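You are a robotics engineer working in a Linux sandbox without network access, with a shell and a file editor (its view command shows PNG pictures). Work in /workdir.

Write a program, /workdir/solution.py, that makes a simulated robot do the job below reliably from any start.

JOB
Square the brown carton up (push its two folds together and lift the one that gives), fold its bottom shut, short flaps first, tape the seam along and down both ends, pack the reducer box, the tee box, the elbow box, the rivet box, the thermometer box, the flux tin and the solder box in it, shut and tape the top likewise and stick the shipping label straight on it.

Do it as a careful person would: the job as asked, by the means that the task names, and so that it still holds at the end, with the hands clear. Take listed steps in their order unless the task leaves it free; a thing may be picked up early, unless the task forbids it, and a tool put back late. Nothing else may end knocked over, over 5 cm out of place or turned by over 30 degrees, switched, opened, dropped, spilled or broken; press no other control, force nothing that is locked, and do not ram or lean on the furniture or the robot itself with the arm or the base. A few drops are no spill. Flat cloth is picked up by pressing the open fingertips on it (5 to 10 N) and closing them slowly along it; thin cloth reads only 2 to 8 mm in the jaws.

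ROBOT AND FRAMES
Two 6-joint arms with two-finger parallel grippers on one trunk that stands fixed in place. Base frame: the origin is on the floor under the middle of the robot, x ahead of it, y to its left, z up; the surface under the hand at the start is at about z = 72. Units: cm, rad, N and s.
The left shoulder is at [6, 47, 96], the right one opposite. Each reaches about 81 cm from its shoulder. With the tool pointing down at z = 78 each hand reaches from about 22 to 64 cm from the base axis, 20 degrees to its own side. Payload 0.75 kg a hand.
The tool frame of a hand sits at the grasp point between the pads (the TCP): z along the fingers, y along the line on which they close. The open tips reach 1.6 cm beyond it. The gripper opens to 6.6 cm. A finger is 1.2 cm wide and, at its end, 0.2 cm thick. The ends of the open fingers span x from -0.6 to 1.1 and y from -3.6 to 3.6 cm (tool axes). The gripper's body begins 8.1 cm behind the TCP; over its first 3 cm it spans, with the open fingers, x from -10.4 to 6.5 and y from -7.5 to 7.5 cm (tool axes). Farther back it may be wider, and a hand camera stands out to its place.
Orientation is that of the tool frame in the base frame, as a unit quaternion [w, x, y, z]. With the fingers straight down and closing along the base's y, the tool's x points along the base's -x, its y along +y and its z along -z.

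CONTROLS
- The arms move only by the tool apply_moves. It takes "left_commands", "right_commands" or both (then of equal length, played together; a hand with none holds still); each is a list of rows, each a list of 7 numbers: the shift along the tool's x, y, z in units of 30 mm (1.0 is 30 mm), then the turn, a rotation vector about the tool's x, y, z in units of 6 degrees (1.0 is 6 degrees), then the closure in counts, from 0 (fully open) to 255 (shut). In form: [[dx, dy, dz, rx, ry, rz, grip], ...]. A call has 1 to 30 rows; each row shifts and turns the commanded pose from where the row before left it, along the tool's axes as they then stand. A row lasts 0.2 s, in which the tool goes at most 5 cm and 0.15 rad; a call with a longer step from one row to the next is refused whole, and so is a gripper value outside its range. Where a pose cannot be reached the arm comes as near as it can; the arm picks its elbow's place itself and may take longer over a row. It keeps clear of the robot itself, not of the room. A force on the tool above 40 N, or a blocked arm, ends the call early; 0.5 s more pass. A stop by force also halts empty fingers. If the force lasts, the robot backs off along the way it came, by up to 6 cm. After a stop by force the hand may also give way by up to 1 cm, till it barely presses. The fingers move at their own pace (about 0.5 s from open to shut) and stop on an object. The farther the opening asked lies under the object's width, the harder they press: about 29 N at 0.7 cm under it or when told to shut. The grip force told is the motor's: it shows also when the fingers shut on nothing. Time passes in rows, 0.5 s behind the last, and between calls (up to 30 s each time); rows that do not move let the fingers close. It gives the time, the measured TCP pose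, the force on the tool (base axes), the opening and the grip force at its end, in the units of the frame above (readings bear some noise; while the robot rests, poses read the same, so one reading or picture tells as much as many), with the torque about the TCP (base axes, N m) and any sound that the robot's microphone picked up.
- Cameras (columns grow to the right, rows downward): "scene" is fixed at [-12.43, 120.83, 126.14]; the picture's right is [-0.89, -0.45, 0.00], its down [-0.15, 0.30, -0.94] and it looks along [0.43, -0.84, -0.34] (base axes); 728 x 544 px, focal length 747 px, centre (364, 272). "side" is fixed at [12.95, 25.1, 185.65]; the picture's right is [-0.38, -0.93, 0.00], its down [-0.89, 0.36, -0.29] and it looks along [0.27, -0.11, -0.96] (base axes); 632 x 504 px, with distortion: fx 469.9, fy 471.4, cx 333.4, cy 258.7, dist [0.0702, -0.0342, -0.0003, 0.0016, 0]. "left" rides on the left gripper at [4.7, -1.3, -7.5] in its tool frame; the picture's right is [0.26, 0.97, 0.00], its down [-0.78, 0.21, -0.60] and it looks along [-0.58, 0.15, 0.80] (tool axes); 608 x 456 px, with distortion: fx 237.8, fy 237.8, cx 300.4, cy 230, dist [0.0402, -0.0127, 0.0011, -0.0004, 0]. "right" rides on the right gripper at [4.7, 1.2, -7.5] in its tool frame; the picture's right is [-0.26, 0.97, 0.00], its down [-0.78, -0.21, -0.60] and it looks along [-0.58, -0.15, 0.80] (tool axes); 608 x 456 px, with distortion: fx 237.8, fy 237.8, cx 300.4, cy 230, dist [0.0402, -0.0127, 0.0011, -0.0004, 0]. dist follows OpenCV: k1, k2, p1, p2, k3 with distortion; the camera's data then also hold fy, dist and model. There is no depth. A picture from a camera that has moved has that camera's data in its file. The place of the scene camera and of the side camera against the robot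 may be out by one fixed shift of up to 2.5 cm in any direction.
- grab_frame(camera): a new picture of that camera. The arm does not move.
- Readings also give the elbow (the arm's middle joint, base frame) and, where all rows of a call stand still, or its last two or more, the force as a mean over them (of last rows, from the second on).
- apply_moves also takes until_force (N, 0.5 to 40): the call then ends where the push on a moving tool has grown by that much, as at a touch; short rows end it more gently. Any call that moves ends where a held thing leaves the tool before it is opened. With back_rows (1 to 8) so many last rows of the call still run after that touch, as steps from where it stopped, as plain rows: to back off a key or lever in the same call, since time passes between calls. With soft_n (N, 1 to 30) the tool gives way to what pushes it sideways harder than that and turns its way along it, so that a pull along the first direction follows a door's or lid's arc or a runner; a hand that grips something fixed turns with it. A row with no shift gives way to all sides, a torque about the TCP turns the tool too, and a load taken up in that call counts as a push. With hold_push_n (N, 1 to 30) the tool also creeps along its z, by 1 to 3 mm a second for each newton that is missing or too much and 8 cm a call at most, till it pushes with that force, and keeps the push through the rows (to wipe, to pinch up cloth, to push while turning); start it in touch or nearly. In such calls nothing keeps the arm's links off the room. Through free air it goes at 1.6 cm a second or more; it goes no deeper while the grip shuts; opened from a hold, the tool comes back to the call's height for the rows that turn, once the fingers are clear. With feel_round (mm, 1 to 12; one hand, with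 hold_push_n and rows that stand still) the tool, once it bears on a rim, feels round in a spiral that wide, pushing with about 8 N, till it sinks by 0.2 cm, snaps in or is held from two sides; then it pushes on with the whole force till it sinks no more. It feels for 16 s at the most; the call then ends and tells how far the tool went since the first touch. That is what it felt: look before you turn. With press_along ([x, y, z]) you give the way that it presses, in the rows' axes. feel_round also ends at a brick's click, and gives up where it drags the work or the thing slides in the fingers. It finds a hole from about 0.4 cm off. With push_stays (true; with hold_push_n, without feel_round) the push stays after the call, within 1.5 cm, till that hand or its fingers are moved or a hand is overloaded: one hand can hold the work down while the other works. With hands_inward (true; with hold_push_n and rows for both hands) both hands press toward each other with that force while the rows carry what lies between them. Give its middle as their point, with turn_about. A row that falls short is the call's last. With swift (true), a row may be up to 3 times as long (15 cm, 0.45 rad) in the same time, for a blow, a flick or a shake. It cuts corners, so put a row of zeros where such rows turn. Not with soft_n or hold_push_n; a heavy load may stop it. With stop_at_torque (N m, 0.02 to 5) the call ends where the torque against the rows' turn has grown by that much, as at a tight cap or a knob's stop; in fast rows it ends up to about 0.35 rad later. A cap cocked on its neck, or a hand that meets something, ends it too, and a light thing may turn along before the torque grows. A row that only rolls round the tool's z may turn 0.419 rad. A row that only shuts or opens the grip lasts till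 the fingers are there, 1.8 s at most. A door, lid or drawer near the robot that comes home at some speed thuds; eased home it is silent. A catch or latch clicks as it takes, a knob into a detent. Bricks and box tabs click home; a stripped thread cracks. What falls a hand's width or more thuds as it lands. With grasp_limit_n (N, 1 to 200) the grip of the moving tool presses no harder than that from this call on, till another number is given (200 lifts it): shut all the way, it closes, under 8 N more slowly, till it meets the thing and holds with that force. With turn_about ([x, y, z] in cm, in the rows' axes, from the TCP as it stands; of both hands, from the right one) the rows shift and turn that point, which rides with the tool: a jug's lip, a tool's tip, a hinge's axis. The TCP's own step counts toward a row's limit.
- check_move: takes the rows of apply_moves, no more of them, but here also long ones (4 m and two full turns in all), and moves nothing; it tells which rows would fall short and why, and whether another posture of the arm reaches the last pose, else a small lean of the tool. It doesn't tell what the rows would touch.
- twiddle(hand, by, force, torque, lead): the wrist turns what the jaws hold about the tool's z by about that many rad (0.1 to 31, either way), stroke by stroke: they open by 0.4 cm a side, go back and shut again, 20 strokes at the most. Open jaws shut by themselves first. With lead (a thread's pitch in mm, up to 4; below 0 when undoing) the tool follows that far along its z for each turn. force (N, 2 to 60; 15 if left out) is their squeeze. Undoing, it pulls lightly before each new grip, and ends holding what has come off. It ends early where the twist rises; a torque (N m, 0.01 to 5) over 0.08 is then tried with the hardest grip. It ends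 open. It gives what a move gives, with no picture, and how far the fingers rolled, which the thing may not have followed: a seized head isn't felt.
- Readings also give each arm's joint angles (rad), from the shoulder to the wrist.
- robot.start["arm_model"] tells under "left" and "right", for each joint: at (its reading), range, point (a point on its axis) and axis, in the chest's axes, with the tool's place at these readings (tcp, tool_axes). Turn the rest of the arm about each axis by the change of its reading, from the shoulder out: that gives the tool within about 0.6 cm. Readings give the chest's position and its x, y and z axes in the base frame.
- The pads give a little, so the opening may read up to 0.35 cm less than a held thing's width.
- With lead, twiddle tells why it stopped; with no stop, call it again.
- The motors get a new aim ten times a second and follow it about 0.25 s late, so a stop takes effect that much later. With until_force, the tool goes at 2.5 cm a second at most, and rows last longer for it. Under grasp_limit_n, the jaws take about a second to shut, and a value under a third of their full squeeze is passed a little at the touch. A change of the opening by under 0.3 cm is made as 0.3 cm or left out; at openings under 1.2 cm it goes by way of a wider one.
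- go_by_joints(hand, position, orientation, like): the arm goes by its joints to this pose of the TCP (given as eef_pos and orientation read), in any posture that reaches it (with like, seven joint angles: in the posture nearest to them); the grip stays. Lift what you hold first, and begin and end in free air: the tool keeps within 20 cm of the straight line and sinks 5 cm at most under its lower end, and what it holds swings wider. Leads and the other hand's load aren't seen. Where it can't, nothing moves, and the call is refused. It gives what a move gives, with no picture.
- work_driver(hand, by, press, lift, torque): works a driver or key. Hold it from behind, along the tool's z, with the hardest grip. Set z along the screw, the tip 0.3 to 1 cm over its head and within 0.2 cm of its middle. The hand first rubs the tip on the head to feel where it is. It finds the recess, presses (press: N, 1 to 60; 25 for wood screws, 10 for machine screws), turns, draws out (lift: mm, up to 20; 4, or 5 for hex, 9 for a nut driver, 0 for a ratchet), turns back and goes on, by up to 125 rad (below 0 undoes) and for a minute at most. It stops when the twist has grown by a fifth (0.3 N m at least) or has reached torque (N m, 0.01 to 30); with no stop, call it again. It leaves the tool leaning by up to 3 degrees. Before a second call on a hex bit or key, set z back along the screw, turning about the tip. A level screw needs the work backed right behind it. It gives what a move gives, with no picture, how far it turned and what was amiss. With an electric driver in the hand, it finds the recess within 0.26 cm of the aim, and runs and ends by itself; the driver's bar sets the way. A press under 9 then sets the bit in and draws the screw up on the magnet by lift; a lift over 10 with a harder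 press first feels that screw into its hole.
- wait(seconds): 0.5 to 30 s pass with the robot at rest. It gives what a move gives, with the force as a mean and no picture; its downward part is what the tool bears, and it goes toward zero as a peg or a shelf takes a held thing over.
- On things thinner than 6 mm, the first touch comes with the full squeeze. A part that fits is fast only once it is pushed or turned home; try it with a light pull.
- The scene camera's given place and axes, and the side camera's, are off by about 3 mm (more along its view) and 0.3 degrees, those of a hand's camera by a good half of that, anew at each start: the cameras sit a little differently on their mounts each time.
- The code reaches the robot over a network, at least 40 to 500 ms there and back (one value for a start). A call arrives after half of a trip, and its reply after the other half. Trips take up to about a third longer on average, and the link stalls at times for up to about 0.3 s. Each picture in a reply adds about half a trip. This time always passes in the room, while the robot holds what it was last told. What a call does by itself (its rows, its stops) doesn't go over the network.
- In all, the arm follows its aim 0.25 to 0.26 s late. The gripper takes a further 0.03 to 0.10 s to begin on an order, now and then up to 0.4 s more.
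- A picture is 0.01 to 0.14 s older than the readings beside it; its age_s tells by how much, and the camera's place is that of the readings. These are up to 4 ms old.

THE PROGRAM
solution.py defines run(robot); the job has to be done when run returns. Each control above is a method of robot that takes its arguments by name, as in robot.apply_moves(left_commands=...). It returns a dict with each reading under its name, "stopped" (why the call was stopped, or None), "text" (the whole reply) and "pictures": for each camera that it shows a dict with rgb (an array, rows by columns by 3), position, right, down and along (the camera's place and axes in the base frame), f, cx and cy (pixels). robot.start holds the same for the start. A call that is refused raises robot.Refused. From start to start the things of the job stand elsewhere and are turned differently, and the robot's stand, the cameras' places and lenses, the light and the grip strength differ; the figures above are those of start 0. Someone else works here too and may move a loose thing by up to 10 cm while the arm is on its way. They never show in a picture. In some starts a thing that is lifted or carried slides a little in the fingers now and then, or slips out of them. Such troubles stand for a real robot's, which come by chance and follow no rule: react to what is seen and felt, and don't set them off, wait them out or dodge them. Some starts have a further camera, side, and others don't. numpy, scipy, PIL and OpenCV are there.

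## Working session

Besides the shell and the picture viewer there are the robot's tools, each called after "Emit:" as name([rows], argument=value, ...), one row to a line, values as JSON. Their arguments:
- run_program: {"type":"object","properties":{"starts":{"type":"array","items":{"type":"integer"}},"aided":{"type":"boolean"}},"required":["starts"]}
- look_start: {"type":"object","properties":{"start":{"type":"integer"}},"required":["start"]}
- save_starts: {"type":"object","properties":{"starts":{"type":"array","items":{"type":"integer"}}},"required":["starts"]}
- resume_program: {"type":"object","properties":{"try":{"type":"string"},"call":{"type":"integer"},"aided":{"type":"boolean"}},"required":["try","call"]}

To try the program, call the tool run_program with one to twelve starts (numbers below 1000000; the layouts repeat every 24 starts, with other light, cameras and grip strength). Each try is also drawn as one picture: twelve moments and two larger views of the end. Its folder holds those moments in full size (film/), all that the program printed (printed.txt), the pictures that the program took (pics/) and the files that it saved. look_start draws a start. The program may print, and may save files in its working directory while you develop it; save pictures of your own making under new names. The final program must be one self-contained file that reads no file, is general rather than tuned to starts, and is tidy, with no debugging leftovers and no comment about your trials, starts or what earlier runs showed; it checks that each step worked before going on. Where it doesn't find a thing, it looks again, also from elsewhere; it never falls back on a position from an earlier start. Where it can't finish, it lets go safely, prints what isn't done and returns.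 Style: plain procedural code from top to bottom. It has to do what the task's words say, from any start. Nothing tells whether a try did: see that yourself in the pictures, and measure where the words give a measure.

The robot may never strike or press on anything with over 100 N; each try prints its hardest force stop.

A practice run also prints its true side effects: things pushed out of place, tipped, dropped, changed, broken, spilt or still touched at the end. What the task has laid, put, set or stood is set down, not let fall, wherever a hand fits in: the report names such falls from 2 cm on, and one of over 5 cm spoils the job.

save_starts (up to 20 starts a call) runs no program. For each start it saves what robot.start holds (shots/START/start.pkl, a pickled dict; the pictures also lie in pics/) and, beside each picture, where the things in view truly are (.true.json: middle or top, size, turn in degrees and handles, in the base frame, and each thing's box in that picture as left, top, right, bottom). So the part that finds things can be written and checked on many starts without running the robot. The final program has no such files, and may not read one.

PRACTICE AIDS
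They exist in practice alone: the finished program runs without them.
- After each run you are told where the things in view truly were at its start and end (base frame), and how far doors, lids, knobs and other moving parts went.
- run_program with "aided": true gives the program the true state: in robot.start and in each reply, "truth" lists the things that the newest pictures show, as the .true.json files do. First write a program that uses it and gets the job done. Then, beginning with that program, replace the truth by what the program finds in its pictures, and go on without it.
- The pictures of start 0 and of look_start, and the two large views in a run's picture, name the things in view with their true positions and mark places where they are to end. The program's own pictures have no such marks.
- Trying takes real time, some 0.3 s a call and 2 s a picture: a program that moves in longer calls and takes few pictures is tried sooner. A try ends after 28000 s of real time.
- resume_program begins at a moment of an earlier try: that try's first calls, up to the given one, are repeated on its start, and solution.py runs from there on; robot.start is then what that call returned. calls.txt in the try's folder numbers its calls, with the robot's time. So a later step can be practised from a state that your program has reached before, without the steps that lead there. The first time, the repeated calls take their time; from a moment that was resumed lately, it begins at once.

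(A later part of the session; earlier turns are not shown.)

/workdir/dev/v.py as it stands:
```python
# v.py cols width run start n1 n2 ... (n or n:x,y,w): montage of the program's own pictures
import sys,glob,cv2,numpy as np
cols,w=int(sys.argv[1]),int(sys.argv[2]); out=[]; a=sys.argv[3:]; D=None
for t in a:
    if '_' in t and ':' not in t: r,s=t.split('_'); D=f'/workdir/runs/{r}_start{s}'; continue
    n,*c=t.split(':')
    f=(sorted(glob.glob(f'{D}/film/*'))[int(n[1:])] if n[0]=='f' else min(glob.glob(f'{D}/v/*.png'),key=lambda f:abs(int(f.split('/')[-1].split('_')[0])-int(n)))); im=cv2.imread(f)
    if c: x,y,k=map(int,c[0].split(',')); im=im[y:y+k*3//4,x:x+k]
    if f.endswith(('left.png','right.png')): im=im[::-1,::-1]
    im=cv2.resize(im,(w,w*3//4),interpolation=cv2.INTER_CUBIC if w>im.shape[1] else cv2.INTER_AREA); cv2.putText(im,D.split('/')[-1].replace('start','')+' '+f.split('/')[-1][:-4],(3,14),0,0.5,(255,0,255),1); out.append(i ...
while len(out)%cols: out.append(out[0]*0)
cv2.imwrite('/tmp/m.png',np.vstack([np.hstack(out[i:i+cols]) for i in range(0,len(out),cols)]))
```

Emit:
run_program(starts=[24,25,28,30], aided=true)

```text
start 24: the program ran to its end; ended at 854 s after 480 calls; force stops 0; side effects: none; picture: runs/081_start24/film.png
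truly, at the start (base frame, cm): brown carton middle [42.2, 2.8, 72.2], turned -92.0 degrees; reducer box middle [33.5, 48.3, 75.2], turned 2.0 degrees; brown carton inside top [37.8, 3.0, 80.8], turned -92.0 degrees; tee box middle [43.9, 48.3, 74.8], turned -3.0 degrees; elbow box middle [33.5, 40.5, 74.6], turned 1.0 degrees; rivet box middle [43.9, 40.5, 74.5], turned 4.0 degrees; thermometer box middle [33.5, 32.7, 74.7], turned -2.0 degrees; flux tin middle [43.9, 32.7, 74.6], turned 0.0 degrees; solder box middle [33.5, 24.9, 75.0], turned 3.0 degrees; shipping label middle [61.6, -49.4, 80.7], turned -83.0 degrees; order board middle [38.7, 36.6, 72.6], turned 0.0 degrees; brown carton front bottom flap middle [32.9, 3.2, 72.2], turned to 0.0 degrees (shut 90.0, open 0.0); brown carton left bottom flap middle [33.4, 6.7, 72.9], turned to 0.0 degrees (shut 90.0, open 0.0); brown carton back bottom flap middle [32.2, -13.8, 73.2], turned to 0.0 degrees (shut 90.0, open 0.0); brown carton left wall middle [42.4, 6.3, 72.9], turned to 2.0 degrees (shut 90.0, open 0.0); brown carton right bottom flap middle [32.5, -17.3, 72.5], turned to -0.0 degrees (shut 90.0, open 0.0)
truly, at the end (base frame, cm): brown carton middle [43.8, 9.2, 77.2], turned -33.0 degrees; shipping label middle [37.9, -2.1, 82.5], turned 57.0 degrees; order board middle [38.7, 36.6, 72.6], turned 0.0 degrees; red tape gun middle [53.1, -34.9, 76.1], turned 9.0 degrees; tape board middle [53.7, -43.4, 72.6], turned -83.0 degrees; brown carton left top flap middle [32.6, 6.1, 81.9], turned to 89.8 degrees (shut 90.0, open 0.0); brown carton left wall middle [28.9, 8.4, 77.2], turned to 89.2 degrees (shut 90.0, open 0.0); brown carton front top flap middle [41.4, 5.6, 82.3], turned to 90.1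 degrees (shut 90.0, open 0.0); label feeder middle [64.1, -49.1, 76.9], turned -83.0 degrees
truly, parts that move: brown carton front bottom flap turns from 90 (shut) to 0 (open) degrees: 0 at the start, -1.5 to 90.3 on the way, 90 at the end; brown carton left bottom flap turns from 90 (shut) to 0 (open) degrees: 0 at the start, 0 to 107.5 on the way, 89.7 at the end; brown carton back bottom flap turns from 90 (shut) to 0 (open) degrees: 0 at the start, -2.5 to 90.3 on the way, 90 at the end; brown carton left wall turns from 90 (shut) to 0 (open) degrees: 2 at the start, 2 to 91.4 on the way, 89.2 at the end; brown carton right bottom flap turns from 90 (shut) to 0 (open) degrees: -0 at the start, -0 to 103.7 on the way, 89.7 at the end; brown carton back wall turns from 90 (shut) to 0 (open) degrees: 178 at the start, 88.6 to 178 on the way, 90.8 at the end; brown carton right wall turns from 90 (shut) to 0 (open) degrees: 2 at the start, 2 to 91.4 on the way, 89.2 at the end; brown carton back top flap turns from 90 (shut) to 0 (open) degrees: 0 at the start, -21.4 to 90.3 on the way, 90.1 at the end
Trying to pack the rivet box: stopped in row 8 (left hand): the held thing left the tool; the commanded pose is now the measured one
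The label lies 1 degrees off the carton's edges.
The carton is packed, taped and labelled.

start 25: the program ran to its end; ended at 412 s after 236 calls; force stops 1, the hardest at 42 N; side effects: none; picture: runs/081_start25/film.png
truly, at the start (base frame, cm): brown carton middle [38.5, 14.0, 72.2], turned -90.0 degrees; reducer box middle [55.2, 44.4, 75.2], turned -146.0 degrees; brown carton inside top [34.0, 14.0, 80.8], turned -90.0 degrees; tee box middle [46.4, 38.8, 74.8], turned -151.0 degrees; elbow box middle [51.1, 51.0, 74.6], turned -147.0 degrees; rivet box middle [42.3, 45.4, 74.5], turned -144.0 degrees; thermometer box middle [46.9, 57.6, 74.7], turned -150.0 degrees; flux tin middle [38.1, 52.0, 74.6], turned -148.0 degrees; solder box middle [42.8, 64.2, 75.0], turned -145.0 degrees; shipping label middle [49.0, -39.0, 80.7], turned -90.0 degrees; brown carton back bottom flap middle [29.1, -3.0, 73.2], turned to 0.0 degrees (shut 90.0, open 0.0); brown carton back wall middle [38.5, -3.0, 73.2], turned to 178.0 degrees (shut 90.0, open 0.0); brown carton front bottom flap middle [29.1, 14.0, 72.2], turned to 0.0 degrees (shut 90.0, open 0.0); brown carton left bottom flap middle [29.5, 17.5, 72.9], turned to 0.0 degrees (shut 90.0, open 0.0); order board middle [44.6, 51.5, 72.6], turned -148.0 degrees; brown carton left wall middle [38.5, 17.5, 72.9], turned to 2.0 degrees (shut 90.0, open 0.0)
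truly, at the end (base frame, cm): brown carton middle [69.1, -7.4, 86.6], turned -25.0 degrees; reducer box middle [55.2, 44.4, 75.2], turned -146.0 degrees; brown carton inside top [72.8, 0.7, 90.6], turned -25.0 degrees; tee box middle [46.4, 38.8, 74.8], turned -151.0 degrees; elbow box middle [51.1, 51.0, 74.6], turned -147.0 degrees; rivet box middle [42.3, 45.4, 74.5], turned -144.0 degrees; thermometer box middle [46.9, 57.6, 74.7], turned -150.0 degrees; flux tin middle [38.1, 52.0, 74.6], turned -148.0 degrees; solder box middle [42.8, 64.2, 75.0], turned -145.0 degrees; shipping label middle [49.0, -39.0, 80.7], turned -90.0 degrees; order board middle [44.6, 51.5, 72.6], turned -148.0 degrees; tape board middle [42.0, -32.0, 72.6], turned -90.0 degrees; label feeder middle [51.6, -39.0, 76.9], turned -90.0 degrees; red tape gun middle [41.4, -22.9, 76.1], turned 3.0 degrees
truly, parts that move: brown carton back bottom flap turns from 90 (shut) to 0 (open) degrees: 0 at the start, -2.7 to 90.3 on the way, 89.9 at the end; brown carton back wall turns from 90 (shut) to 0 (open) degrees: 178 at the start, 90.7 to 178 on the way, 92.3 at the end; brown carton front bottom flap turns from 90 (shut) to 0 (open) degrees: 0 at the start, -1.9 to 90.3 on the way, 90.1 at the end; brown carton left bottom flap turns from 90 (shut) to 0 (open) degrees: 0 at the start, -0.2 to 106.8 on the way, 89.8 at the end; brown carton left wall turns from 90 (shut) to 0 (open) degrees: 2 at the start, 2 to 89.3 on the way, 87.7 at the end; brown carton left top flap turns from 90 (shut) to 0 (open) degrees: 0 at the start, -1.3 to 0 on the way, -1.3 at the end; brown carton front top flap turns from 90 (shut) to 0 (open) degrees: 0 at the start, -0.1 to 1.7 on the way, 1.4 at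 the end; brown carton right bottom flap turns from 90 (shut) to 0 (open) degrees: -0 at the start, -0 to 111.3 on the way, 89.9 at the end
Trying to turn the carton over: stopped in row 4 (left hand): the force on the tool passed its limit at 42 N (the readings are from after the stop); the commanded pose is now the measured one
Trying to turn the carton over: the carton is not where it should be
Trying to turn the carton over: the carton is not where it should be
Trying to turn the carton over: the carton is not where it should be
Not done: turn the carton over; spread the top flaps; pack the reducer box; pack the tee box; pack the elbow box; pack the rivet box; pack the thermometer box; pack the flux tin; pack the solder box; fold the short top flaps and the far one; fold the near top flap; tape the top seam; stick the label on

start 28: the program ran to its end; ended at 232 s after 121 calls; force stops 0; side effects: none; picture: runs/081_start28/film.png
truly, at the start (base frame, cm): brown carton middle [46.3, 18.2, 72.2], turned -100.0 degrees; reducer box middle [65.5, 49.0, 75.2], turned -103.0 degrees; brown carton inside top [41.9, 19.0, 80.8], turned -100.0 degrees; tee box middle [62.7, 39.0, 74.8], turned -108.0 degrees; elbow box middle [57.9, 51.1, 74.6], turned -104.0 degrees; rivet box middle [55.2, 41.1, 74.5], turned -101.0 degrees; thermometer box middle [50.4, 53.1, 74.7], turned -107.0 degrees; flux tin middle [47.7, 43.1, 74.6], turned -105.0 degrees; solder box middle [42.9, 55.2, 75.0], turned -102.0 degrees; shipping label middle [64.9, -33.1, 80.7], turned -91.0 degrees; brown carton back bottom flap middle [34.0, 3.1, 73.2], turned to 0.0 degrees (shut 90.0, open 0.0); brown carton right bottom flap middle [33.8, -0.4, 72.5],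 turned to -0.0 degrees (shut 90.0, open 0.0); brown carton back wall middle [43.3, 1.5, 73.2], turned to 178.0 degrees (shut 90.0, open 0.0); brown carton front bottom flap middle [37.0, 19.9, 72.2], turned to 0.0 degrees (shut 90.0, open 0.0); brown carton left bottom flap middle [38.0, 23.3, 72.9], turned to 0.0 degrees (shut 90.0, open 0.0); brown carton back top flap middle [52.5, -0.2, 73.2], turned to 0.0 degrees (shut 90.0, open 0.0)
truly, at the end (base frame, cm): brown carton middle [41.6, 17.9, 72.2], turned -91.0 degrees; reducer box middle [65.5, 49.0, 75.2], turned -103.0 degrees; brown carton inside top [37.2, 17.9, 80.8], turned -91.0 degrees; tee box middle [62.7, 39.0, 74.8], turned -108.0 degrees; elbow box middle [57.9, 51.1, 74.6], turned -104.0 degrees; rivet box middle [55.2, 41.1, 74.5], turned -101.0 degrees; thermometer box middle [50.4, 53.1, 74.7], turned -107.0 degrees; flux tin middle [47.7, 43.1, 74.6], turned -105.0 degrees; solder box middle [42.9, 55.2, 75.0], turned -102.0 degrees; shipping label middle [64.9, -33.1, 80.7], turned -91.0 degrees; brown carton left bottom flap middle [32.7, 21.5, 72.9], turned to -0.2 degrees (shut 90.0, open 0.0); brown carton left wall middle [41.7, 21.4, 72.9], turned to 2.0 degrees (shut 90.0, open 0.0); order board middle [52.8, 47.1, 72.6], turned -105.0 degrees; brown carton front bottom flap middle [32.2, 18.0, 72.2], turned to 0.6 degrees (shut 90.0, open 0.0); brown carton left top flap middle [50.7, 21.2, 72.9], turned to -1.1 degrees (shut 90.0, open 0.0); tape board middle [58.1, -26.0, 72.6], turned -91.0 degrees
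truly, parts that move: brown carton back bottom flap turns from 90 (shut) to 0 (open) degrees: 0 at the start, -0.1 to 0.5 on the way, -0 at the end; brown carton right bottom flap turns from 90 (shut) to 0 (open) degrees: -0 at the start, -0.4 to 0.5 on the way, 0.4 at the end; brown carton back wall turns from 90 (shut) to 0 (open) degrees: 178 at the start, 178 to 178 on the way, 178 at the end; brown carton front bottom flap turns from 90 (shut) to 0 (open) degrees: 0 at the start, 0 to 0.6 on the way, 0.6 at the end; brown carton left bottom flap turns from 90 (shut) to 0 (open) degrees: 0 at the start, -0.2 to 0.2 on the way, -0.2 at the end; brown carton back top flap turns from 90 (shut) to 0 (open) degrees: 0 at the start, 0 to 0 on the way, 0 at the end; brown carton left wall turns from 90 (shut) to 0 (open) degrees: 2 at the start, 2 to 2 on the way, 2 at the end; brown carton right wall turns from 90 (shut) to 0 (open) degrees: 2 at the start, 2 to 2 on the way, 2 at the end
Trying to square the carton up: stopped in row 10 (right hand): the arm was blocked (hand on something outside); the commanded pose is now the measured one
Trying to square the carton up: stopped in row 9 (right hand): the arm was blocked (hand on something outside); the commanded pose is now the measured one
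Trying to square the carton up: stopped in row 10 (right hand): the arm was blocked (hand on something outside); the commanded pose is now the measured one
Trying to square the carton up: stopped in row 9 (right hand): the arm was blocked (hand on something outside); the commanded pose is now the measured one
Not done: square the carton up; stand it on its top; fold the short bottom flaps and the far one; fold the near bottom flap; tape the bottom seam; turn the carton over; spread the top flaps; pack the reducer box; pack the tee box; pack the elbow box; pack the rivet box; pack the thermometer box; pack the flux tin; pack the solder box; fold the short top flaps and the far one; fold the near top flap; tape the top seam; stick the label on

start 30: the program ran to its end; ended at 1056 s after 518 calls; force stops 0; side effects: none; picture: runs/081_start30/film.png
truly, at the start (base frame, cm): brown carton middle [36.8, 12.4, 72.2], turned -85.0 degrees; reducer box middle [50.2, 42.9, 75.2], turned -149.0 degrees; brown carton inside top [32.3, 12.0, 80.8], turned -85.0 degrees; tee box middle [41.1, 37.9, 74.8], turned -154.0 degrees; elbow box middle [46.5, 49.7, 74.6], turned -150.0 degrees; rivet box middle [37.4, 44.7, 74.5], turned -147.0 degrees; thermometer box middle [42.7, 56.5, 74.7], turned -153.0 degrees; flux tin middle [33.6, 51.5, 74.6], turned -151.0 degrees; solder box middle [39.0, 63.4, 75.0], turned -148.0 degrees; shipping label middle [54.6, -35.8, 80.7], turned -77.0 degrees; brown carton back wall middle [38.3, -4.5, 73.2], turned to 178.0 degrees (shut 90.0, open 0.0); brown carton back bottom flap middle [28.9, -5.3, 73.2], turned to 0.0 degrees (shut 90.0, open 0.0); order board middle [40.0, 50.6, 72.6], turned -151.0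 degrees; brown carton back top flap middle [47.6, -3.6, 73.2], turned to 0.0 degrees (shut 90.0, open 0.0); brown carton front bottom flap middle [27.4, 11.6, 72.2], turned to 0.0 degrees (shut 90.0, open 0.0); brown carton left wall middle [36.5, 15.9, 72.9], turned to 2.0 degrees (shut 90.0, open 0.0)
truly, at the end (base frame, cm): brown carton middle [44.1, 9.3, 77.2], turned -34.0 degrees; shipping label middle [38.0, -2.4, 82.5], turned 55.0 degrees; order board middle [40.0, 50.6, 72.6], turned -151.0 degrees; tape board middle [46.2, -30.5, 72.6], turned -77.0 degrees; red tape gun middle [44.1, -22.4, 76.1], turned 20.0 degrees; label feeder middle [57.2, -35.2, 76.9], turned -77.0 degrees; brown carton left top flap middle [33.0, 6.3, 81.9], turned to 89.9 degrees (shut 90.0, open 0.0); brown carton left wall middle [29.3, 8.6, 77.2], turned to 88.5 degrees (shut 90.0, open 0.0); brown carton front top flap middle [41.7, 5.7, 82.3], turned to 90.1 degrees (shut 90.0, open 0.0)
truly, parts that move: brown carton back wall turns from 90 (shut) to 0 (open) degrees: 178 at the start, 89.3 to 178 on the way, 91.5 at the end; brown carton back bottom flap turns from 90 (shut) to 0 (open) degrees: 0 at the start, -4.1 to 90.3 on the way, 90 at the end; brown carton back top flap turns from 90 (shut) to 0 (open) degrees: 0 at the start, -22.6 to 90.3 on the way, 90.2 at the end; brown carton front bottom flap turns from 90 (shut) to 0 (open) degrees: 0 at the start, -1.4 to 90.3 on the way, 90 at the end; brown carton left wall turns from 90 (shut) to 0 (open) degrees: 2 at the start, 2 to 90.7 on the way, 88.5 at the end; brown carton left top flap turns from 90 (shut) to 0 (open) degrees: 0 at the start, -0.7 to 106.3 on the way, 89.9 at the end; brown carton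 left bottom flap turns from 90 (shut) to 0 (open) degrees: 0 at the start, 0 to 107.5 on the way, 89.7 at the end; brown carton front top flap turns from 90 (shut) to 0 (open) degrees: 0 at the start, -25.9 to 90.3 on the way, 90.1 at the end
Trying to square the carton up: the carton does not give
Trying to square the carton up: the carton does not give
The label lies 2 degrees off the carton's edges.
The carton is packed, taped and labelled.
```

```bash
cd /workdir; ls runs | tail -5; echo == 28; awk '/CHECKPOINT 1 /{f=1} f' runs/081_start28/log.txt | cut -c1-230 | head -40; echo == 25; awk '/CHECKPOINT 6 /{f=1} f' runs/081_start25/log.txt | cut -c1-230 | head -40
```

```text
079_start40
081_start24
081_start25
081_start28
081_start30
== 28
CHECKPOINT 1 square the carton up call 17 cpu 16
squaring [44.9 9.8 -99.6] [6.7 7 7.6] best [41 9.3 -90 ] 0.31
[21 37] drag_flat_carton:1323 l p[47.2 24.6 82.3] d[-0 -0.1 0 ] a0 F[-0 -0 2] o0.00
[22 40] drag_flat_carton:1323 r p[41.9 -4.8 83.1] d[-0.3 0.4 0.2] a1 F[-5 -6 1] o0.00
[23 41] drag_flat_carton:1324 l p[47.2 24.7 76.9] d[0 -0.1 0.2] a0 F[0 -0 3] o0.00 r p[42.1 -5.3 77.5] d[-0.1 -0.1 0.1] a0 F[0 0 2] o0.00
[24 47] drag_flat_carton:1325 l p[40.9 24.8 80.1] d[0.1 0.3 -0.1] a0 F[0 1 -4] o0.00 r p[40.9 -5.9 80.7] d[0.1 -0 -0.1] a1 F[0 0 -4] o0.00
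[25 49] place_flat_carton:1337 l p[37 31.8 81.1] d[-0 0.2 -0.1] a0 F[6 -1 -3] o0.00
[26 52] place_flat_carton:1338 r p[38.9 -9.7 83.1] d[0.1 -0.1 -0.2] a0 F[6 6 -2] o6.56
found carton [41.5 10 -90 ] 0.44
found order board [52.5 47 75 ] 0.69
found tape board [58.5 -26 -91 ] 0.46
[27] THINGS carton[0.1 -0 0.3] order[0.1 -0.1 -0.1] tape[0.1 0.1 -0.1] tape[-0.1 0.4 -0.2] label[0.2 0.2 -1.3] reducer[0.8 -0.3 -0.2] tee[-0.1 0 0 ] elbow[-0.1 -0.2 -1.2] rivet[-0.1 -0.1 0.2] thermometer[0 -0.2 -0.6] flux[-0 -0.1 
squaring [41.5 9.7 -89.7] [0.4 0.5 1.3] best [41 9.2 -90 ] 0.27
[28 55] square_up:1376 l p[37.7 31.9 79 ] d[0.2 -0 0.3] a0 F[-4 0 2] o0.00 r p[39.5 -9.2 79.8] d[0.1 0.1 0.3] a1 F[-4 -4 2] o6.56
[29 56] square_up:1377 l p[37.8 32 76 ] d[0.4 0.1 0.3] a1 F[-0 1 2] o0.00 r p[39.4 -9.3 76.6] d[0 -0 0.1] a0 F[1 1 2] o6.56
[30 57] square_up:1378 l p[37.1 31.9 75.6] d[-0.3 -0 -0.1] a1 F[0 0 2] o0.00
[31 58] square_up:1378 l p[37.4 31.9 75.6] d[-0.1 0 -0.1] a0 F[-3 0 1] o0.00
[32 59] square_up:1379 l p[37.4 32 73.5] d[-0.1 0.1 -0.2] a0 F[-2 1 3] o0.00 r p[39.2 -9.6 74 ] d[-0.2 -0.3 -0.5] a1 F[-4 -4 5] o6.58
felt {'left': -0.14155619329082186, 'right': -0.4}
[33 60] square_up:1382 l p[37.6 32 73.5] d[0.1 0.1 -0 ] a0 F[-4 1 2] o0.00 r p[39.3 -9.4 74 ] d[-0.1 -0.1 -0.1] a0 F[-5 -6 9] o6.60
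[34 62] square_up:1383 l p[37.6 32 73.5] d[0.1 0.1 -0 ] a0 F[-4 1 2] o0.00 r p[39.5 -8 74.1] d[0.2 -0.2 -0 ] a1 F[-3 -6 3] o6.56
[35 63] lift:1369 l p[37.7 31.5 73.6] d[0.3 -0.4 0 ] a1 F[-2 10 1] o0.00 r p[39.3 -7.8 74.1] d[-0.1 0.2 -0 ] a1 F[6 -3 -0] o6.60
overshoot (2, 12, 0) 0.7
[36 67] lift:1369 l p[37.9 31.5 73.6] d[0.4 -0.4 -0 ] a1 F[-1 16 0] o0.00 r p[37.6 -7.6 76.1] d[-1.8 -0.7 -3.7] a5 F[5 -6 -14] o6.60
overshoot (22, 18, 3) -0.3
[37 70] lift:1369 l p[38.5 31.1 73.7] d[1 2.8 -0.5] a3 F[2 1 -0] o0.00 r p[38.8 -7.8 79.2] d[-0.6 -2.5 -7.3] a9 F[0 2 1] o6.56 STOP row 10 (right hand): the arm was blocked (hand on something outside); the commanded pose is now th
TROUBLE square the carton up stopped in row 10 (right hand): the arm was blocked (hand on something outside); the commanded pose is now the measured one clock: 69.7 left_eef_pos: [38.76, 31.06, 74.21] left_orientation: [0.15, 0.64
[39] truth (array([41.5, 9.3, 72.7]), 87.0) left wall=2
[40 71] stand_back:2301 r p[38.7 -7.6 79.2] d[-0.1 0.2 0.1] a0 F[-2 -1 -2] o6.56
[41 73] stand_back:2303 r p[37.3 -6.9 89 ] d[-0.3 0.1 -0.1] a0 F[0 1 -4] o6.56
[42 76] park:1142 r p[29.9 -42.1 102.7] d[-0.1 -0.1 -0.3] a1 F[4 1 1] o6.56
[43 77] stand_back:2301 l p[38.3 31.1 73.7] d[-0.1 0 -0 ] a0 F[0 -0 -2] o2.50
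[44 78] stand_back:2303 l p[38 33.8 83.2] d[-0.3 0.1 -0 ] a0 F[-0 -1 -4] o2.50
[45 81] park:1142 l p[29.7 42.2 102.9] d[-0.3 0.2 -0.1] a1 F[2 0 -2] o2.50
TUBE 2 [41.9 17.4 88.1] [0.7, 0.67, 0.53, 0.37] (array([41.5, 9.1, 72.9]), 87.0) left wall=2
squaring [41.6 8.9 -91.9] [1.1 1.4 1.9] best [41 9.4 -90 ] 0.33
[47 87] drag_flat_carton:1323 l p[41.3 23.9 82.2] d[-0.6 -0.2 -0.1] a1 F[-5 2 1] o0.00
[48 90] drag_flat_carton:1323 r p[40.1 -5.4 83.3] d[-0.8 0.9 0.4] a1 F[-5 -6 0] o0.00
[49 91] drag_flat_carton:1324 l p[41.7 23.9 76.7] d[-0.2 -0.1 -0.1] a1 F[1 -2 3] o0.00 r p[40.8 -6.2 77.5] d[-0.1 0.1 0.1] a0 F[1 1 2] o0.00
[50 95] drag_flat_carton:1325 l p[40.8 24.5 79.9] d[-0 -0.1 -0.3] a0 F[-0 -0 -4] o0.00 r p[40.8 -5.8 80.4] d[-0 -0 -0.5] a1 F[0 1 -5] o0.00
== 25
CHECKPOINT 6 turn the carton over call 185 cpu 46
[189 346] push_round:1485 l p[26.3 13.9 94.8] d[0 -0 0.2] a1 F[0 0 3] o6.61
[190 347] push_round:1485 l p[26.1 14.2 94.5] d[-0.1 0.2 0 ] a0 F[2 -3 -1] o0.00
[191 349] push_round:1485 r p[47.6 -13.2 94.7] d[-0.1 -0.2 -0.4] a1 F[10 4 -0] o0.00
[192] SEEN push_round:1486 [37.8 0.7 151 ] [90 90 90 90] 0.49 moved [0.1 -0.1 0 ] err [-0.1 0.1 0 ] z 85.6 back b=90 front b=90 left b=90 left wall=88 right b=90
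[193 351] push_round:1487 l p[26.9 13.6 88.6] d[0.1 0 0.1] a0 F[1 -1 2] o0.00 r p[47.3 -12.9 89.4] d[0 -0.1 0.2] a0 F[1 0 2] o0.00
[194 355] push_round:1488 l p[43.5 14.7 88.2] d[-0.2 0.1 -0.3] a1 F[-4 1 2] o0.00 r p[30.5 -12.1 89.2] d[0 0 0] a1 F[4 4 -3] o0.00
[195 356] push_round:1489 l p[43.3 17.3 93.9] d[-0.4 0.1 -0.6] a1 F[-0 1 -4] o0.00 r p[30.6 -14.6 95.3] d[0.1 -0 0.1] a0 F[0 0 -3] o0.00
[196] SEEN push_round:1491 [33.7 0 127.9] [90 90 90 90] 0.29 moved [-4 -0.8 37.9] err [-0.9 -0.9 -11.1] z 85.6 back b=90 front b=90 left b=90 right b=90
slant left (50, 45) 0.19
[197 363] carry_round:1529 l p[18.8 11 92 ] d[-0.3 0.3 0 ] a0 F[-1 -2 4] o3.81
slant right (54, 45) 0.45
[198 365] carry_round:1529 r p[30.5 -24.7 101.4] d[0 -0.1 0.2] a0 F[3 3 0] o0.00
[199 368] carry_round:1529 r p[40.8 -16.7 92 ] d[0.1 0.1 0.1] a1 F[-5 -2 1] o0.00
[200 369] carry_round:1529 r p[40.9 -16.8 92 ] d[0.2 -0 0.1] a1 F[3 2 -1] o3.81
[201] SEEN carry_round:1530 [34.5 1 139.3] [90 90 90 90] 0.42 moved [0.8 1 11.4] err [-0.2 0.1 0.3] z 85.6 left b=90 left wall=88 right b=90
CLEAR carry_round:1531 left fixed -1.0
[202 371] carry_round:1531 l p[19.2 7.8 85.6] d[0 0.1 0.7] a1 F[1 12 14] o3.81 r p[43.6 -13.1 84.9] d[0.1 0 0.1] a1 F[-5 -1 2] o3.81 SHORT left row 3 (row 3: the arm would meet the robot's body; short by 0.5 cm and 0.017 rad)
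CLEAR carry_round:1532 left fixed -1.0
[203 372] carry_round:1532 l p[19.4 7.2 85.6] d[-1.3 0.8 0.6] a1 F[-2 14 16] o3.81 r p[42.7 -12.4 84.4] d[0.7 -0.6 -0.5] a0 F[6 2 -3] o3.81 SHORT left row 2 (row 2: the arm would meet the robot's body; short by 0.5 cm and 0.0 rad)
CLEAR carry_round:1533 left fixed -0.2
[204 378] carry_round:1533 l p[40.7 13.3 92.3] d[-0.4 -2.6 2.6] a6 F[-9 10 25] o3.53 r p[43.4 -13 90.5] d[2.4 -1 0.9] a4 F[-6 -2 1] o3.81
[205 380] carry_round:1533 l p[42.8 13.2 92.1] d[0.4 -2.7 6.4] a9 F[2 1 6] o3.70 r p[45.2 -13.4 87.7] d[2.8 -1.4 2.2] a5 F[8 3 -5] o3.78 STOP row 4 (left hand): the force on the tool passed its limit at 42 N (the readings are from
TROUBLE turn the carton over stopped in row 4 (left hand): the force on the tool passed its limit at 42 N (the readings are from after the stop); the commanded pose is now the measured one clock: 379.7 left_eef_pos: [39.78, 13.54,
[207] truth (array([41.9, 0.1, 85.7]), 108.0) back b=90 left b=90 left wall=88 right b=90
[208 381] stand_back:2301 r p[45.2 -13.4 88 ] d[0 -0 0.3] a0 F[4 0 -4] o3.81
[209 383] stand_back:2303 r p[47.5 -19.2 94.4] d[-0.1 0.2 0.9] a1 F[1 1 -4] o3.81
[210 387] park:1142 r p[30.1 -42.1 102.7] d[0.1 -0.1 -0.3] a1 F[3 0 1] o3.81
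[211 388] park:1142 r p[30 -42.1 102.8] d[0 -0.1 -0.2] a0 F[0 0 -3] o3.81
[212 389] stand_back:2301 l p[42.7 13.2 92.2] d[-0.1 -0.1 0.1] a0 F[-3 0 3] o3.75
[213 390] stand_back:2303 l p[45.8 19.3 97.2] d[-0 0.2 -0.3] a1 F[0 -1 -5] o3.84
[214 394] park:1142 l p[30.1 42 102.6] d[0.1 -0 -0.4] a1 F[4 -1 1] o3.81
[215 395] park:1142 l p[30 42.1 102.9] d[-0 0.1 -0.1] a0 F[2 -1 -0] o3.81
top (0, 8.5) [32.6 -3.2 92.3] dark 0.01 spread 0.11
top (-90, 0.35) [35 -8.7 167.1] dark 0.21 spread 1.33
top (0, 0.175) [47.4 -9.8 159.3] dark 0.09 spread 0.30
STANCE open [0.18, 0.18, 0.19]
[216] SEEN see_stance:1237 [47.4 -9.8 159.3] [0 0 0 0] 0.19 moved [13 -10.8 20 ]
TROUBLE turn the carton over the carton is not where it should be
[218] truth (None, 155.0)
```

```bash
cd /workdir; echo == 30; awk '/CHECKPOINT 1 /{f=1} /CHECKPOINT 2 /{f=0} f' runs/081_start30/log.txt | grep -v "^CLEAR" | cut -c1-200 | head -90
```

```text
== 30
CHECKPOINT 1 square the carton up call 17 cpu 17
squaring [37.8 4.2 -84.8] [1.9 2.1 2.7] best [41 6.2 -90 ] -0.08
[21 42] drag_flat_carton:1323 l p[36.4 19.5 82.3] d[0.2 0.2 0 ] a1 F[1 -0 2] o0.00
[22 45] drag_flat_carton:1323 r p[38.7 -10.7 83.2] d[-0.3 0.2 0.3] a1 F[-4 -4 0] o0.00
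[23 46] drag_flat_carton:1324 l p[36.6 19.5 77 ] d[0.3 0.2 0.2] a1 F[0 -1 2] o0.00 r p[38.9 -10.8 77.4] d[-0.1 0.1 0 ] a0 F[1 -1 3] o0.00
[24 51] drag_flat_carton:1325 l p[40.9 21.6 80 ] d[0.1 0.3 -0.2] a1 F[1 0 -5] o0.00 r p[40.9 -9 80.7] d[0.1 -0 -0.2] a0 F[0 -0 -4] o0.00
[25 54] place_flat_carton:1337 l p[36.9 28.4 81.1] d[-0.1 -0.1 -0.2] a0 F[5 -2 -3] o0.00
[26 57] place_flat_carton:1338 r p[38.9 -12.7 83.1] d[0.1 0.1 -0.1] a0 F[6 6 -4] o6.55
found carton [41 5 -90] 0.45
found order board [40.5 51 30 ] 0.44
found tape board [46.5 -31 -76 ] 0.34
[27] THINGS carton[0.3 -0.1 -0.6] order[0.6 0.4 -0.4] tape[0.5 -0.4 0.2] tape[-0 -0.2 -0.6] label[0.7 -0.4 -0.2] reducer[0.5 0.1 -0.2] tee[0.5 0.2 -0.8] elbow[0.5 0.2 -0.8] rivet[0.4 0.2 -0.6] thermom
squaring [41 5.2 -89.6] [2.2 2.2 2.7] best [41 6.2 -90 ] -0.08
[28 62] drag_flat_carton:1323 l p[40.7 20.5 82.3] d[0.1 0.1 0.1] a0 F[-3 4 1] o0.00
[29 65] drag_flat_carton:1323 r p[40.8 -10 83.1] d[-0.1 -0 0.3] a1 F[-6 -5 1] o0.00
[30 66] drag_flat_carton:1324 l p[40.7 20.5 76.9] d[0 0.1 0.1] a1 F[1 0 2] o0.00 r p[40.9 -9.9 77.5] d[0 0 0.2] a0 F[2 1 2] o0.00
[31 70] drag_flat_carton:1325 l p[41 22 80] d[0.1 0.1 -0.3] a1 F[1 1 -4] o0.00 r p[40.6 -8.4 80.5] d[-0.1 0.1 -0.3] a0 F[-0 0 -4] o0.00
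[32 74] place_flat_carton:1337 l p[36.9 28.4 81.1] d[-0.1 -0.1 -0.2] a1 F[5 -1 -3] o0.00
[33 76] place_flat_carton:1338 r p[38.8 -12.7 83.1] d[0 0.1 -0.1] a0 F[6 6 -3] o6.59
found carton [41.5 6.5 -90 ] 0.46
found order board [40.5 50.5 30 ] 0.44
found tape board [46.5 -31 -76 ] 0.34
[34] THINGS carton[0.4 -0 -0.2] missing []
squaring [41.4 6.5 -89.2] [-0.1 0.1 0.6] best [41 6.5 -90 ] -0.08
[35 79] square_up:1376 l p[37.3 28.8 79 ] d[0.2 0.1 0.3] a1 F[0 -1 2] o0.00 r p[39.4 -12.4 79.6] d[0 0.1 0.1] a0 F[-3 -4 2] o6.59
[36 80] square_up:1377 l p[37 28.9 75.6] d[-0.1 0.2 -0.1] a0 F[-3 1 2] o0.00 r p[39.5 -12.4 76.6] d[0.1 0.1 0.1] a0 F[2 1 1] o6.59
[37 81] square_up:1378 l p[37.5 28.8 75.7] d[0.4 0 -0 ] a1 F[-3 1 2] o0.00
[38 82] square_up:1378 l p[37 28.7 75.6] d[-0.2 0 -0.1] a1 F[4 -2 -4] o0.00
[39 84] square_up:1379 l p[37.2 28.8 73.8] d[0.1 0.1 0.1] a0 F[-7 5 12] o0.00 r p[39.2 -12.8 74.1] d[-0.2 -0.3 -0.4] a1 F[-4 -5 7] o6.55
felt {'left': 0.11793315152910396, 'right': -0.31361324308737154}
[40 85] square_up:1382 l p[37.2 28.8 73.8] d[0.1 0.1 -0.1] a0 F[-1 0 -3] o0.00 r p[39.2 -12.7 74.2] d[-0.2 -0.2 -0 ] a1 F[-7 -9 13] o6.59
[41 87] square_up:1383 l p[37.2 28.8 73.8] d[0.1 0.1 -0 ] a0 F[-0 -0 -3] o0.00 r p[39.8 -11.6 74.2] d[0.4 -0.6 -0 ] a1 F[-6 -10 8] o6.59
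[42 89] lift:1369 l p[37.1 28.2 73.9] d[-0 -0.5 0 ] a0 F[-1 9 -4] o0.00 r p[39.5 -11.4 74.2] d[0.2 -0.1 0 ] a1 F[7 -5 -2] o6.59
overshoot (2, 12, 0) 0.5
[43 93] lift:1369 l p[37.5 28.5 74 ] d[0.4 -0.2 0.1] a1 F[-0 19 -5] o0.00 r p[38.7 -10.7 78.8] d[-0.7 -0.6 -1.2] a3 F[0 -20 -4] o6.62
overshoot (22, 18, 3) -0.4
[44 95] lift:1369 l p[38.2 27.3 74.1] d[1 2.2 -0.4] a3 F[-5 20 -2] o0.00 r p[40.6 -10.8 85.6] d[1.2 -2.4 -1 ] a3 F[-1 -18 0] o6.62
overshoot (50, 7, 4) -4.6
[45 100] lift:1369 l p[37 28.6 73.8] d[-0.1 -0.1 -0 ] a0 F[1 -2 0] o0.00 r p[39.1 -10.9 74.2] d[-0.3 0.4 -0 ] a1 F[-2 1 8] o6.59
overshoot (2, 0, 0) 0.5
TROUBLE square the carton up the carton does not give
[47] truth (array([40.9, 7.5, 72.8]), 92.0) left wall=2
[48 102] stand_back:2301 r p[39.1 -10.9 74.2] d[-0.3 0.4 -0 ] a1 F[-2 2 9] o6.59
[49 104] stand_back:2303 r p[37.7 -11.5 83.6] d[0 -0.2 -0.3] a0 F[1 1 -4] o6.59
[50 107] park:1142 r p[29.8 -42.2 102.5] d[-0.2 -0.2 -0.5] a1 F[4 0 3] o6.59
[51 109] stand_back:2301 l p[37 28.7 73.8] d[-0.1 -0 -0 ] a0 F[0 0 2] o2.52
[52 110] stand_back:2303 l p[37 31.1 83.3] d[-0 -0.3 0.1] a0 F[0 -1 -4] o2.52
[53 114] park:1142 l p[29.8 41.6 103.1] d[-0.2 -0.4 0.1] a1 F[1 -0 -2] o2.52
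TUBE 2 [40.8 16.2 92.2] [0.67, 0.53, 0.37, 0.4] (array([40.8, 7.3, 72.9]), 92.0) left wall=2
squaring [41.2 7.7 -87.8] [0.2 0.7 1.1] best [41 6.2 -90 ] -0.08
[55 121] place_flat_carton:1337 l p[36.4 29.9 81.3] d[0.1 0.1 0.1] a0 F[2 0 3] o0.00
[56 124] place_flat_carton:1338 r p[39.3 -10.8 83.4] d[-0.3 0.5 0.2] a1 F[-4 -6 1] o6.59
found carton [41 7.5 -87 ] 0.46
found order board [40.5 50.5 30 ] 0.42
found tape board [46.5 -30.5 -76 ] 0.35
[57] THINGS carton[0.3 -0 -0.4] missing []
squaring [41.2 7.4 -88.4] [0.1 0.3 0.8] best [41 6.4 -90 ] -0.08
[58 127] square_up:1376 l p[36.8 29.6 78.8] d[0.2 0.1 0.1] a0 F[-3 2 2] o0.00 r p[39.4 -11.4 79.6] d[-0 0.2 0.1] a0 F[1 1 2] o6.59
[59 128] square_up:1377 l p[36.9 29.5 75.8] d[0.3 -0 0.1] a1 F[-3 1 3] o0.00 r p[39.4 -11.5 76.5] d[-0.1 0.1 -0 ] a0 F[0 2 3] o6.59
[60 129] square_up:1378 l p[36.2 29.6 75.6] d[-0.4 0.1 -0.1] a1 F[2 -0 2] o0.00
[61 131] square_up:1378 l p[36.8 29.4 75.8] d[0.2 -0.1 0.1] a0 F[-1 1 2] o0.00
[62 132] square_up:1379 l p[36.7 29.6 73.8] d[0.1 0 0.1] a0 F[-7 5 15] o0.00 r p[39.4 -11.8 74.2] d[-0.1 -0.2 -0.3] a1 F[-5 -6 7] o6.59
felt {'left': 0.13402043382687906, 'right': -0.2963018555685267}
[63 133] square_up:1382 l p[36.6 29.6 73.8] d[0 0 -0.1] a0 F[2 -1 -3] o0.00 r p[39.4 -11.8 74.2] d[-0.1 -0.2 -0 ] a1 F[-9 -11 12] o6.59
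[64 135] square_up:1383 l p[36.6 29.6 73.8] d[0 0 -0.1] a0 F[3 -0 -3] o0.00 r p[40 -10.7 74.1] d[0.5 -0.6 -0.1] a1 F[-5 -8 7] o6.59
[65 137] lift:1369 l p[36.4 29 73.8] d[-0.2 -0.5 -0 ] a0 F[0 10 -4] o0.00 r p[39.8 -10.4 74.2] d[0.3 0 -0 ] a0 F[3 -8 -2] o6.59
overshoot (2, 12, 0) 0.6
[66 141] lift:1369 l p[36.9 29.4 73.9] d[0.3 -0.2 0.1] a1 F[-1 19 -3] o0.00 r p[39 -9.8 78.6] d[-0.4 -0.6 -1.4] a3 F[-0 -20 -4] o6.62
overshoot (22, 18, 3) -0.5
[67 144] lift:1369 l p[37.3 28.1 73.9] d[0.7 2.2 -0.5] a3 F[-6 20 -2] o0.00 r p[40.9 -9.9 85.6] d[1.5 -2.3 -1.1] a3 F[1 -18 -0] o6.59
overshoot (50, 7, 4) -4.5
[68 148] lift:1369 l p[36.4 29.6 73.8] d[-0.1 0.1 -0 ] a1 F[1 -1 4] o0.00 r p[39.4 -9.9 74.2] d[-0.1 0.5 -0 ] a0 F[-0 3 6] o6.59
overshoot (2, 0, 0) 0.4
TROUBLE square the carton up the carton does not give
[70] truth (array([40.7, 8.7, 72.8]), 93.0) left wall=2
[71 150] stand_back:2301 r p[39.4 -10 74.2] d[-0.1 0.5 -0 ] a0 F[-0 3 8] o6.55
[72 152] stand_back:2303 r p[38 -10.5 83.6] d[0.2 -0.1 -0.4] a1 F[1 -0 -5] o6.59
[73 155] park:1142 r p[29.9 -42.3 102.6] d[-0.1 -0.3 -0.4] a1 F[4 1 2] o6.59
[74 157] stand_back:2301 l p[36.4 29.7 73.8] d[-0.2 0.2 -0 ] a1 F[-0 -2 4] o2.52
[75 159] stand_back:2303 l p[36.4 32.2 83 ] d[-0.1 -0 -0.2] a0 F[-1 -1 -4] o2.52
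[76 162] park:1142 l p[29.7 41.6 102.8] d[-0.3 -0.4 -0.2] a1 F[0 -1 -3] o2.52
TUBE 2 [40.7 17.1 92.6] [0.68, 0.56, 0.38, 0.43] (array([40.6, 8.1, 72.9]), 92.0) left wall=2
squaring [41.1 8.6 -87.4] [0.6 1.5 1.9] best [41 6.1 -90 ] -0.08
[78 169] drag_flat_carton:1323 l p[40.3 24 82.2] d[0.1 0.2 -0 ] a1 F[-5 2 1] o0.00
[79 172] drag_flat_carton:1323 r p[41 -5.8 83.1] d[-0.5 0.7 0.3] a1 F[-5 -6 1] o0.00
[80 173] drag_flat_carton:1324 l p[40.1 24.1 76.7] d[-0 0.3 -0.1] a0 F[2 -1 2] o0.00 r p[41.4 -6.3 77.3] d[-0.1 0.2 -0 ] a0 F[0 -0 3] o0.00
[81 178] drag_flat_carton:1325 l p[40.8 21.5 79.8] d[-0 0.2 -0.5] a1 F[0 0 -4] o0.00 r p[40.7 -9 80.5] d[-0.1 0 -0.4] a0 F[-0 0 -4] o0.00
[82 181] place_flat_carton:1337 l p[37 28.3 81.2] d[-0 -0.1 -0.1] a0 F[4 -1 -3] o0.00
[83 184] place_flat_carton:1338 r p[38.7 -12.7 82.9] d[-0 0.1 -0.3] a0 F[5 7 -2] o6.59
found carton [41.5 6 -90 ] 0.47
```

```bash
cd /workdir/dev; ls ../runs/081_start25/film; ls ../runs/081_start25/v | tail -14; python3 v.py 3 500 081_25 192 196 201 206 207 216
```

```text
00_0s.png
01_40s.png
02_57s.png
03_82s.png
04_107s.png
05_141s.png
06_167s.png
07_210s.png
08_263s.png
09_327s.png
10_380s.png
11_412s.png
218_scene.pkl
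218_scene.png
223_side.pkl
223_side.png
224_side.pkl
224_side.png
225_scene.pkl
225_scene.png
230_side.pkl
230_side.png
231_side.pkl
231_side.png
232_scene.pkl
232_scene.png
```

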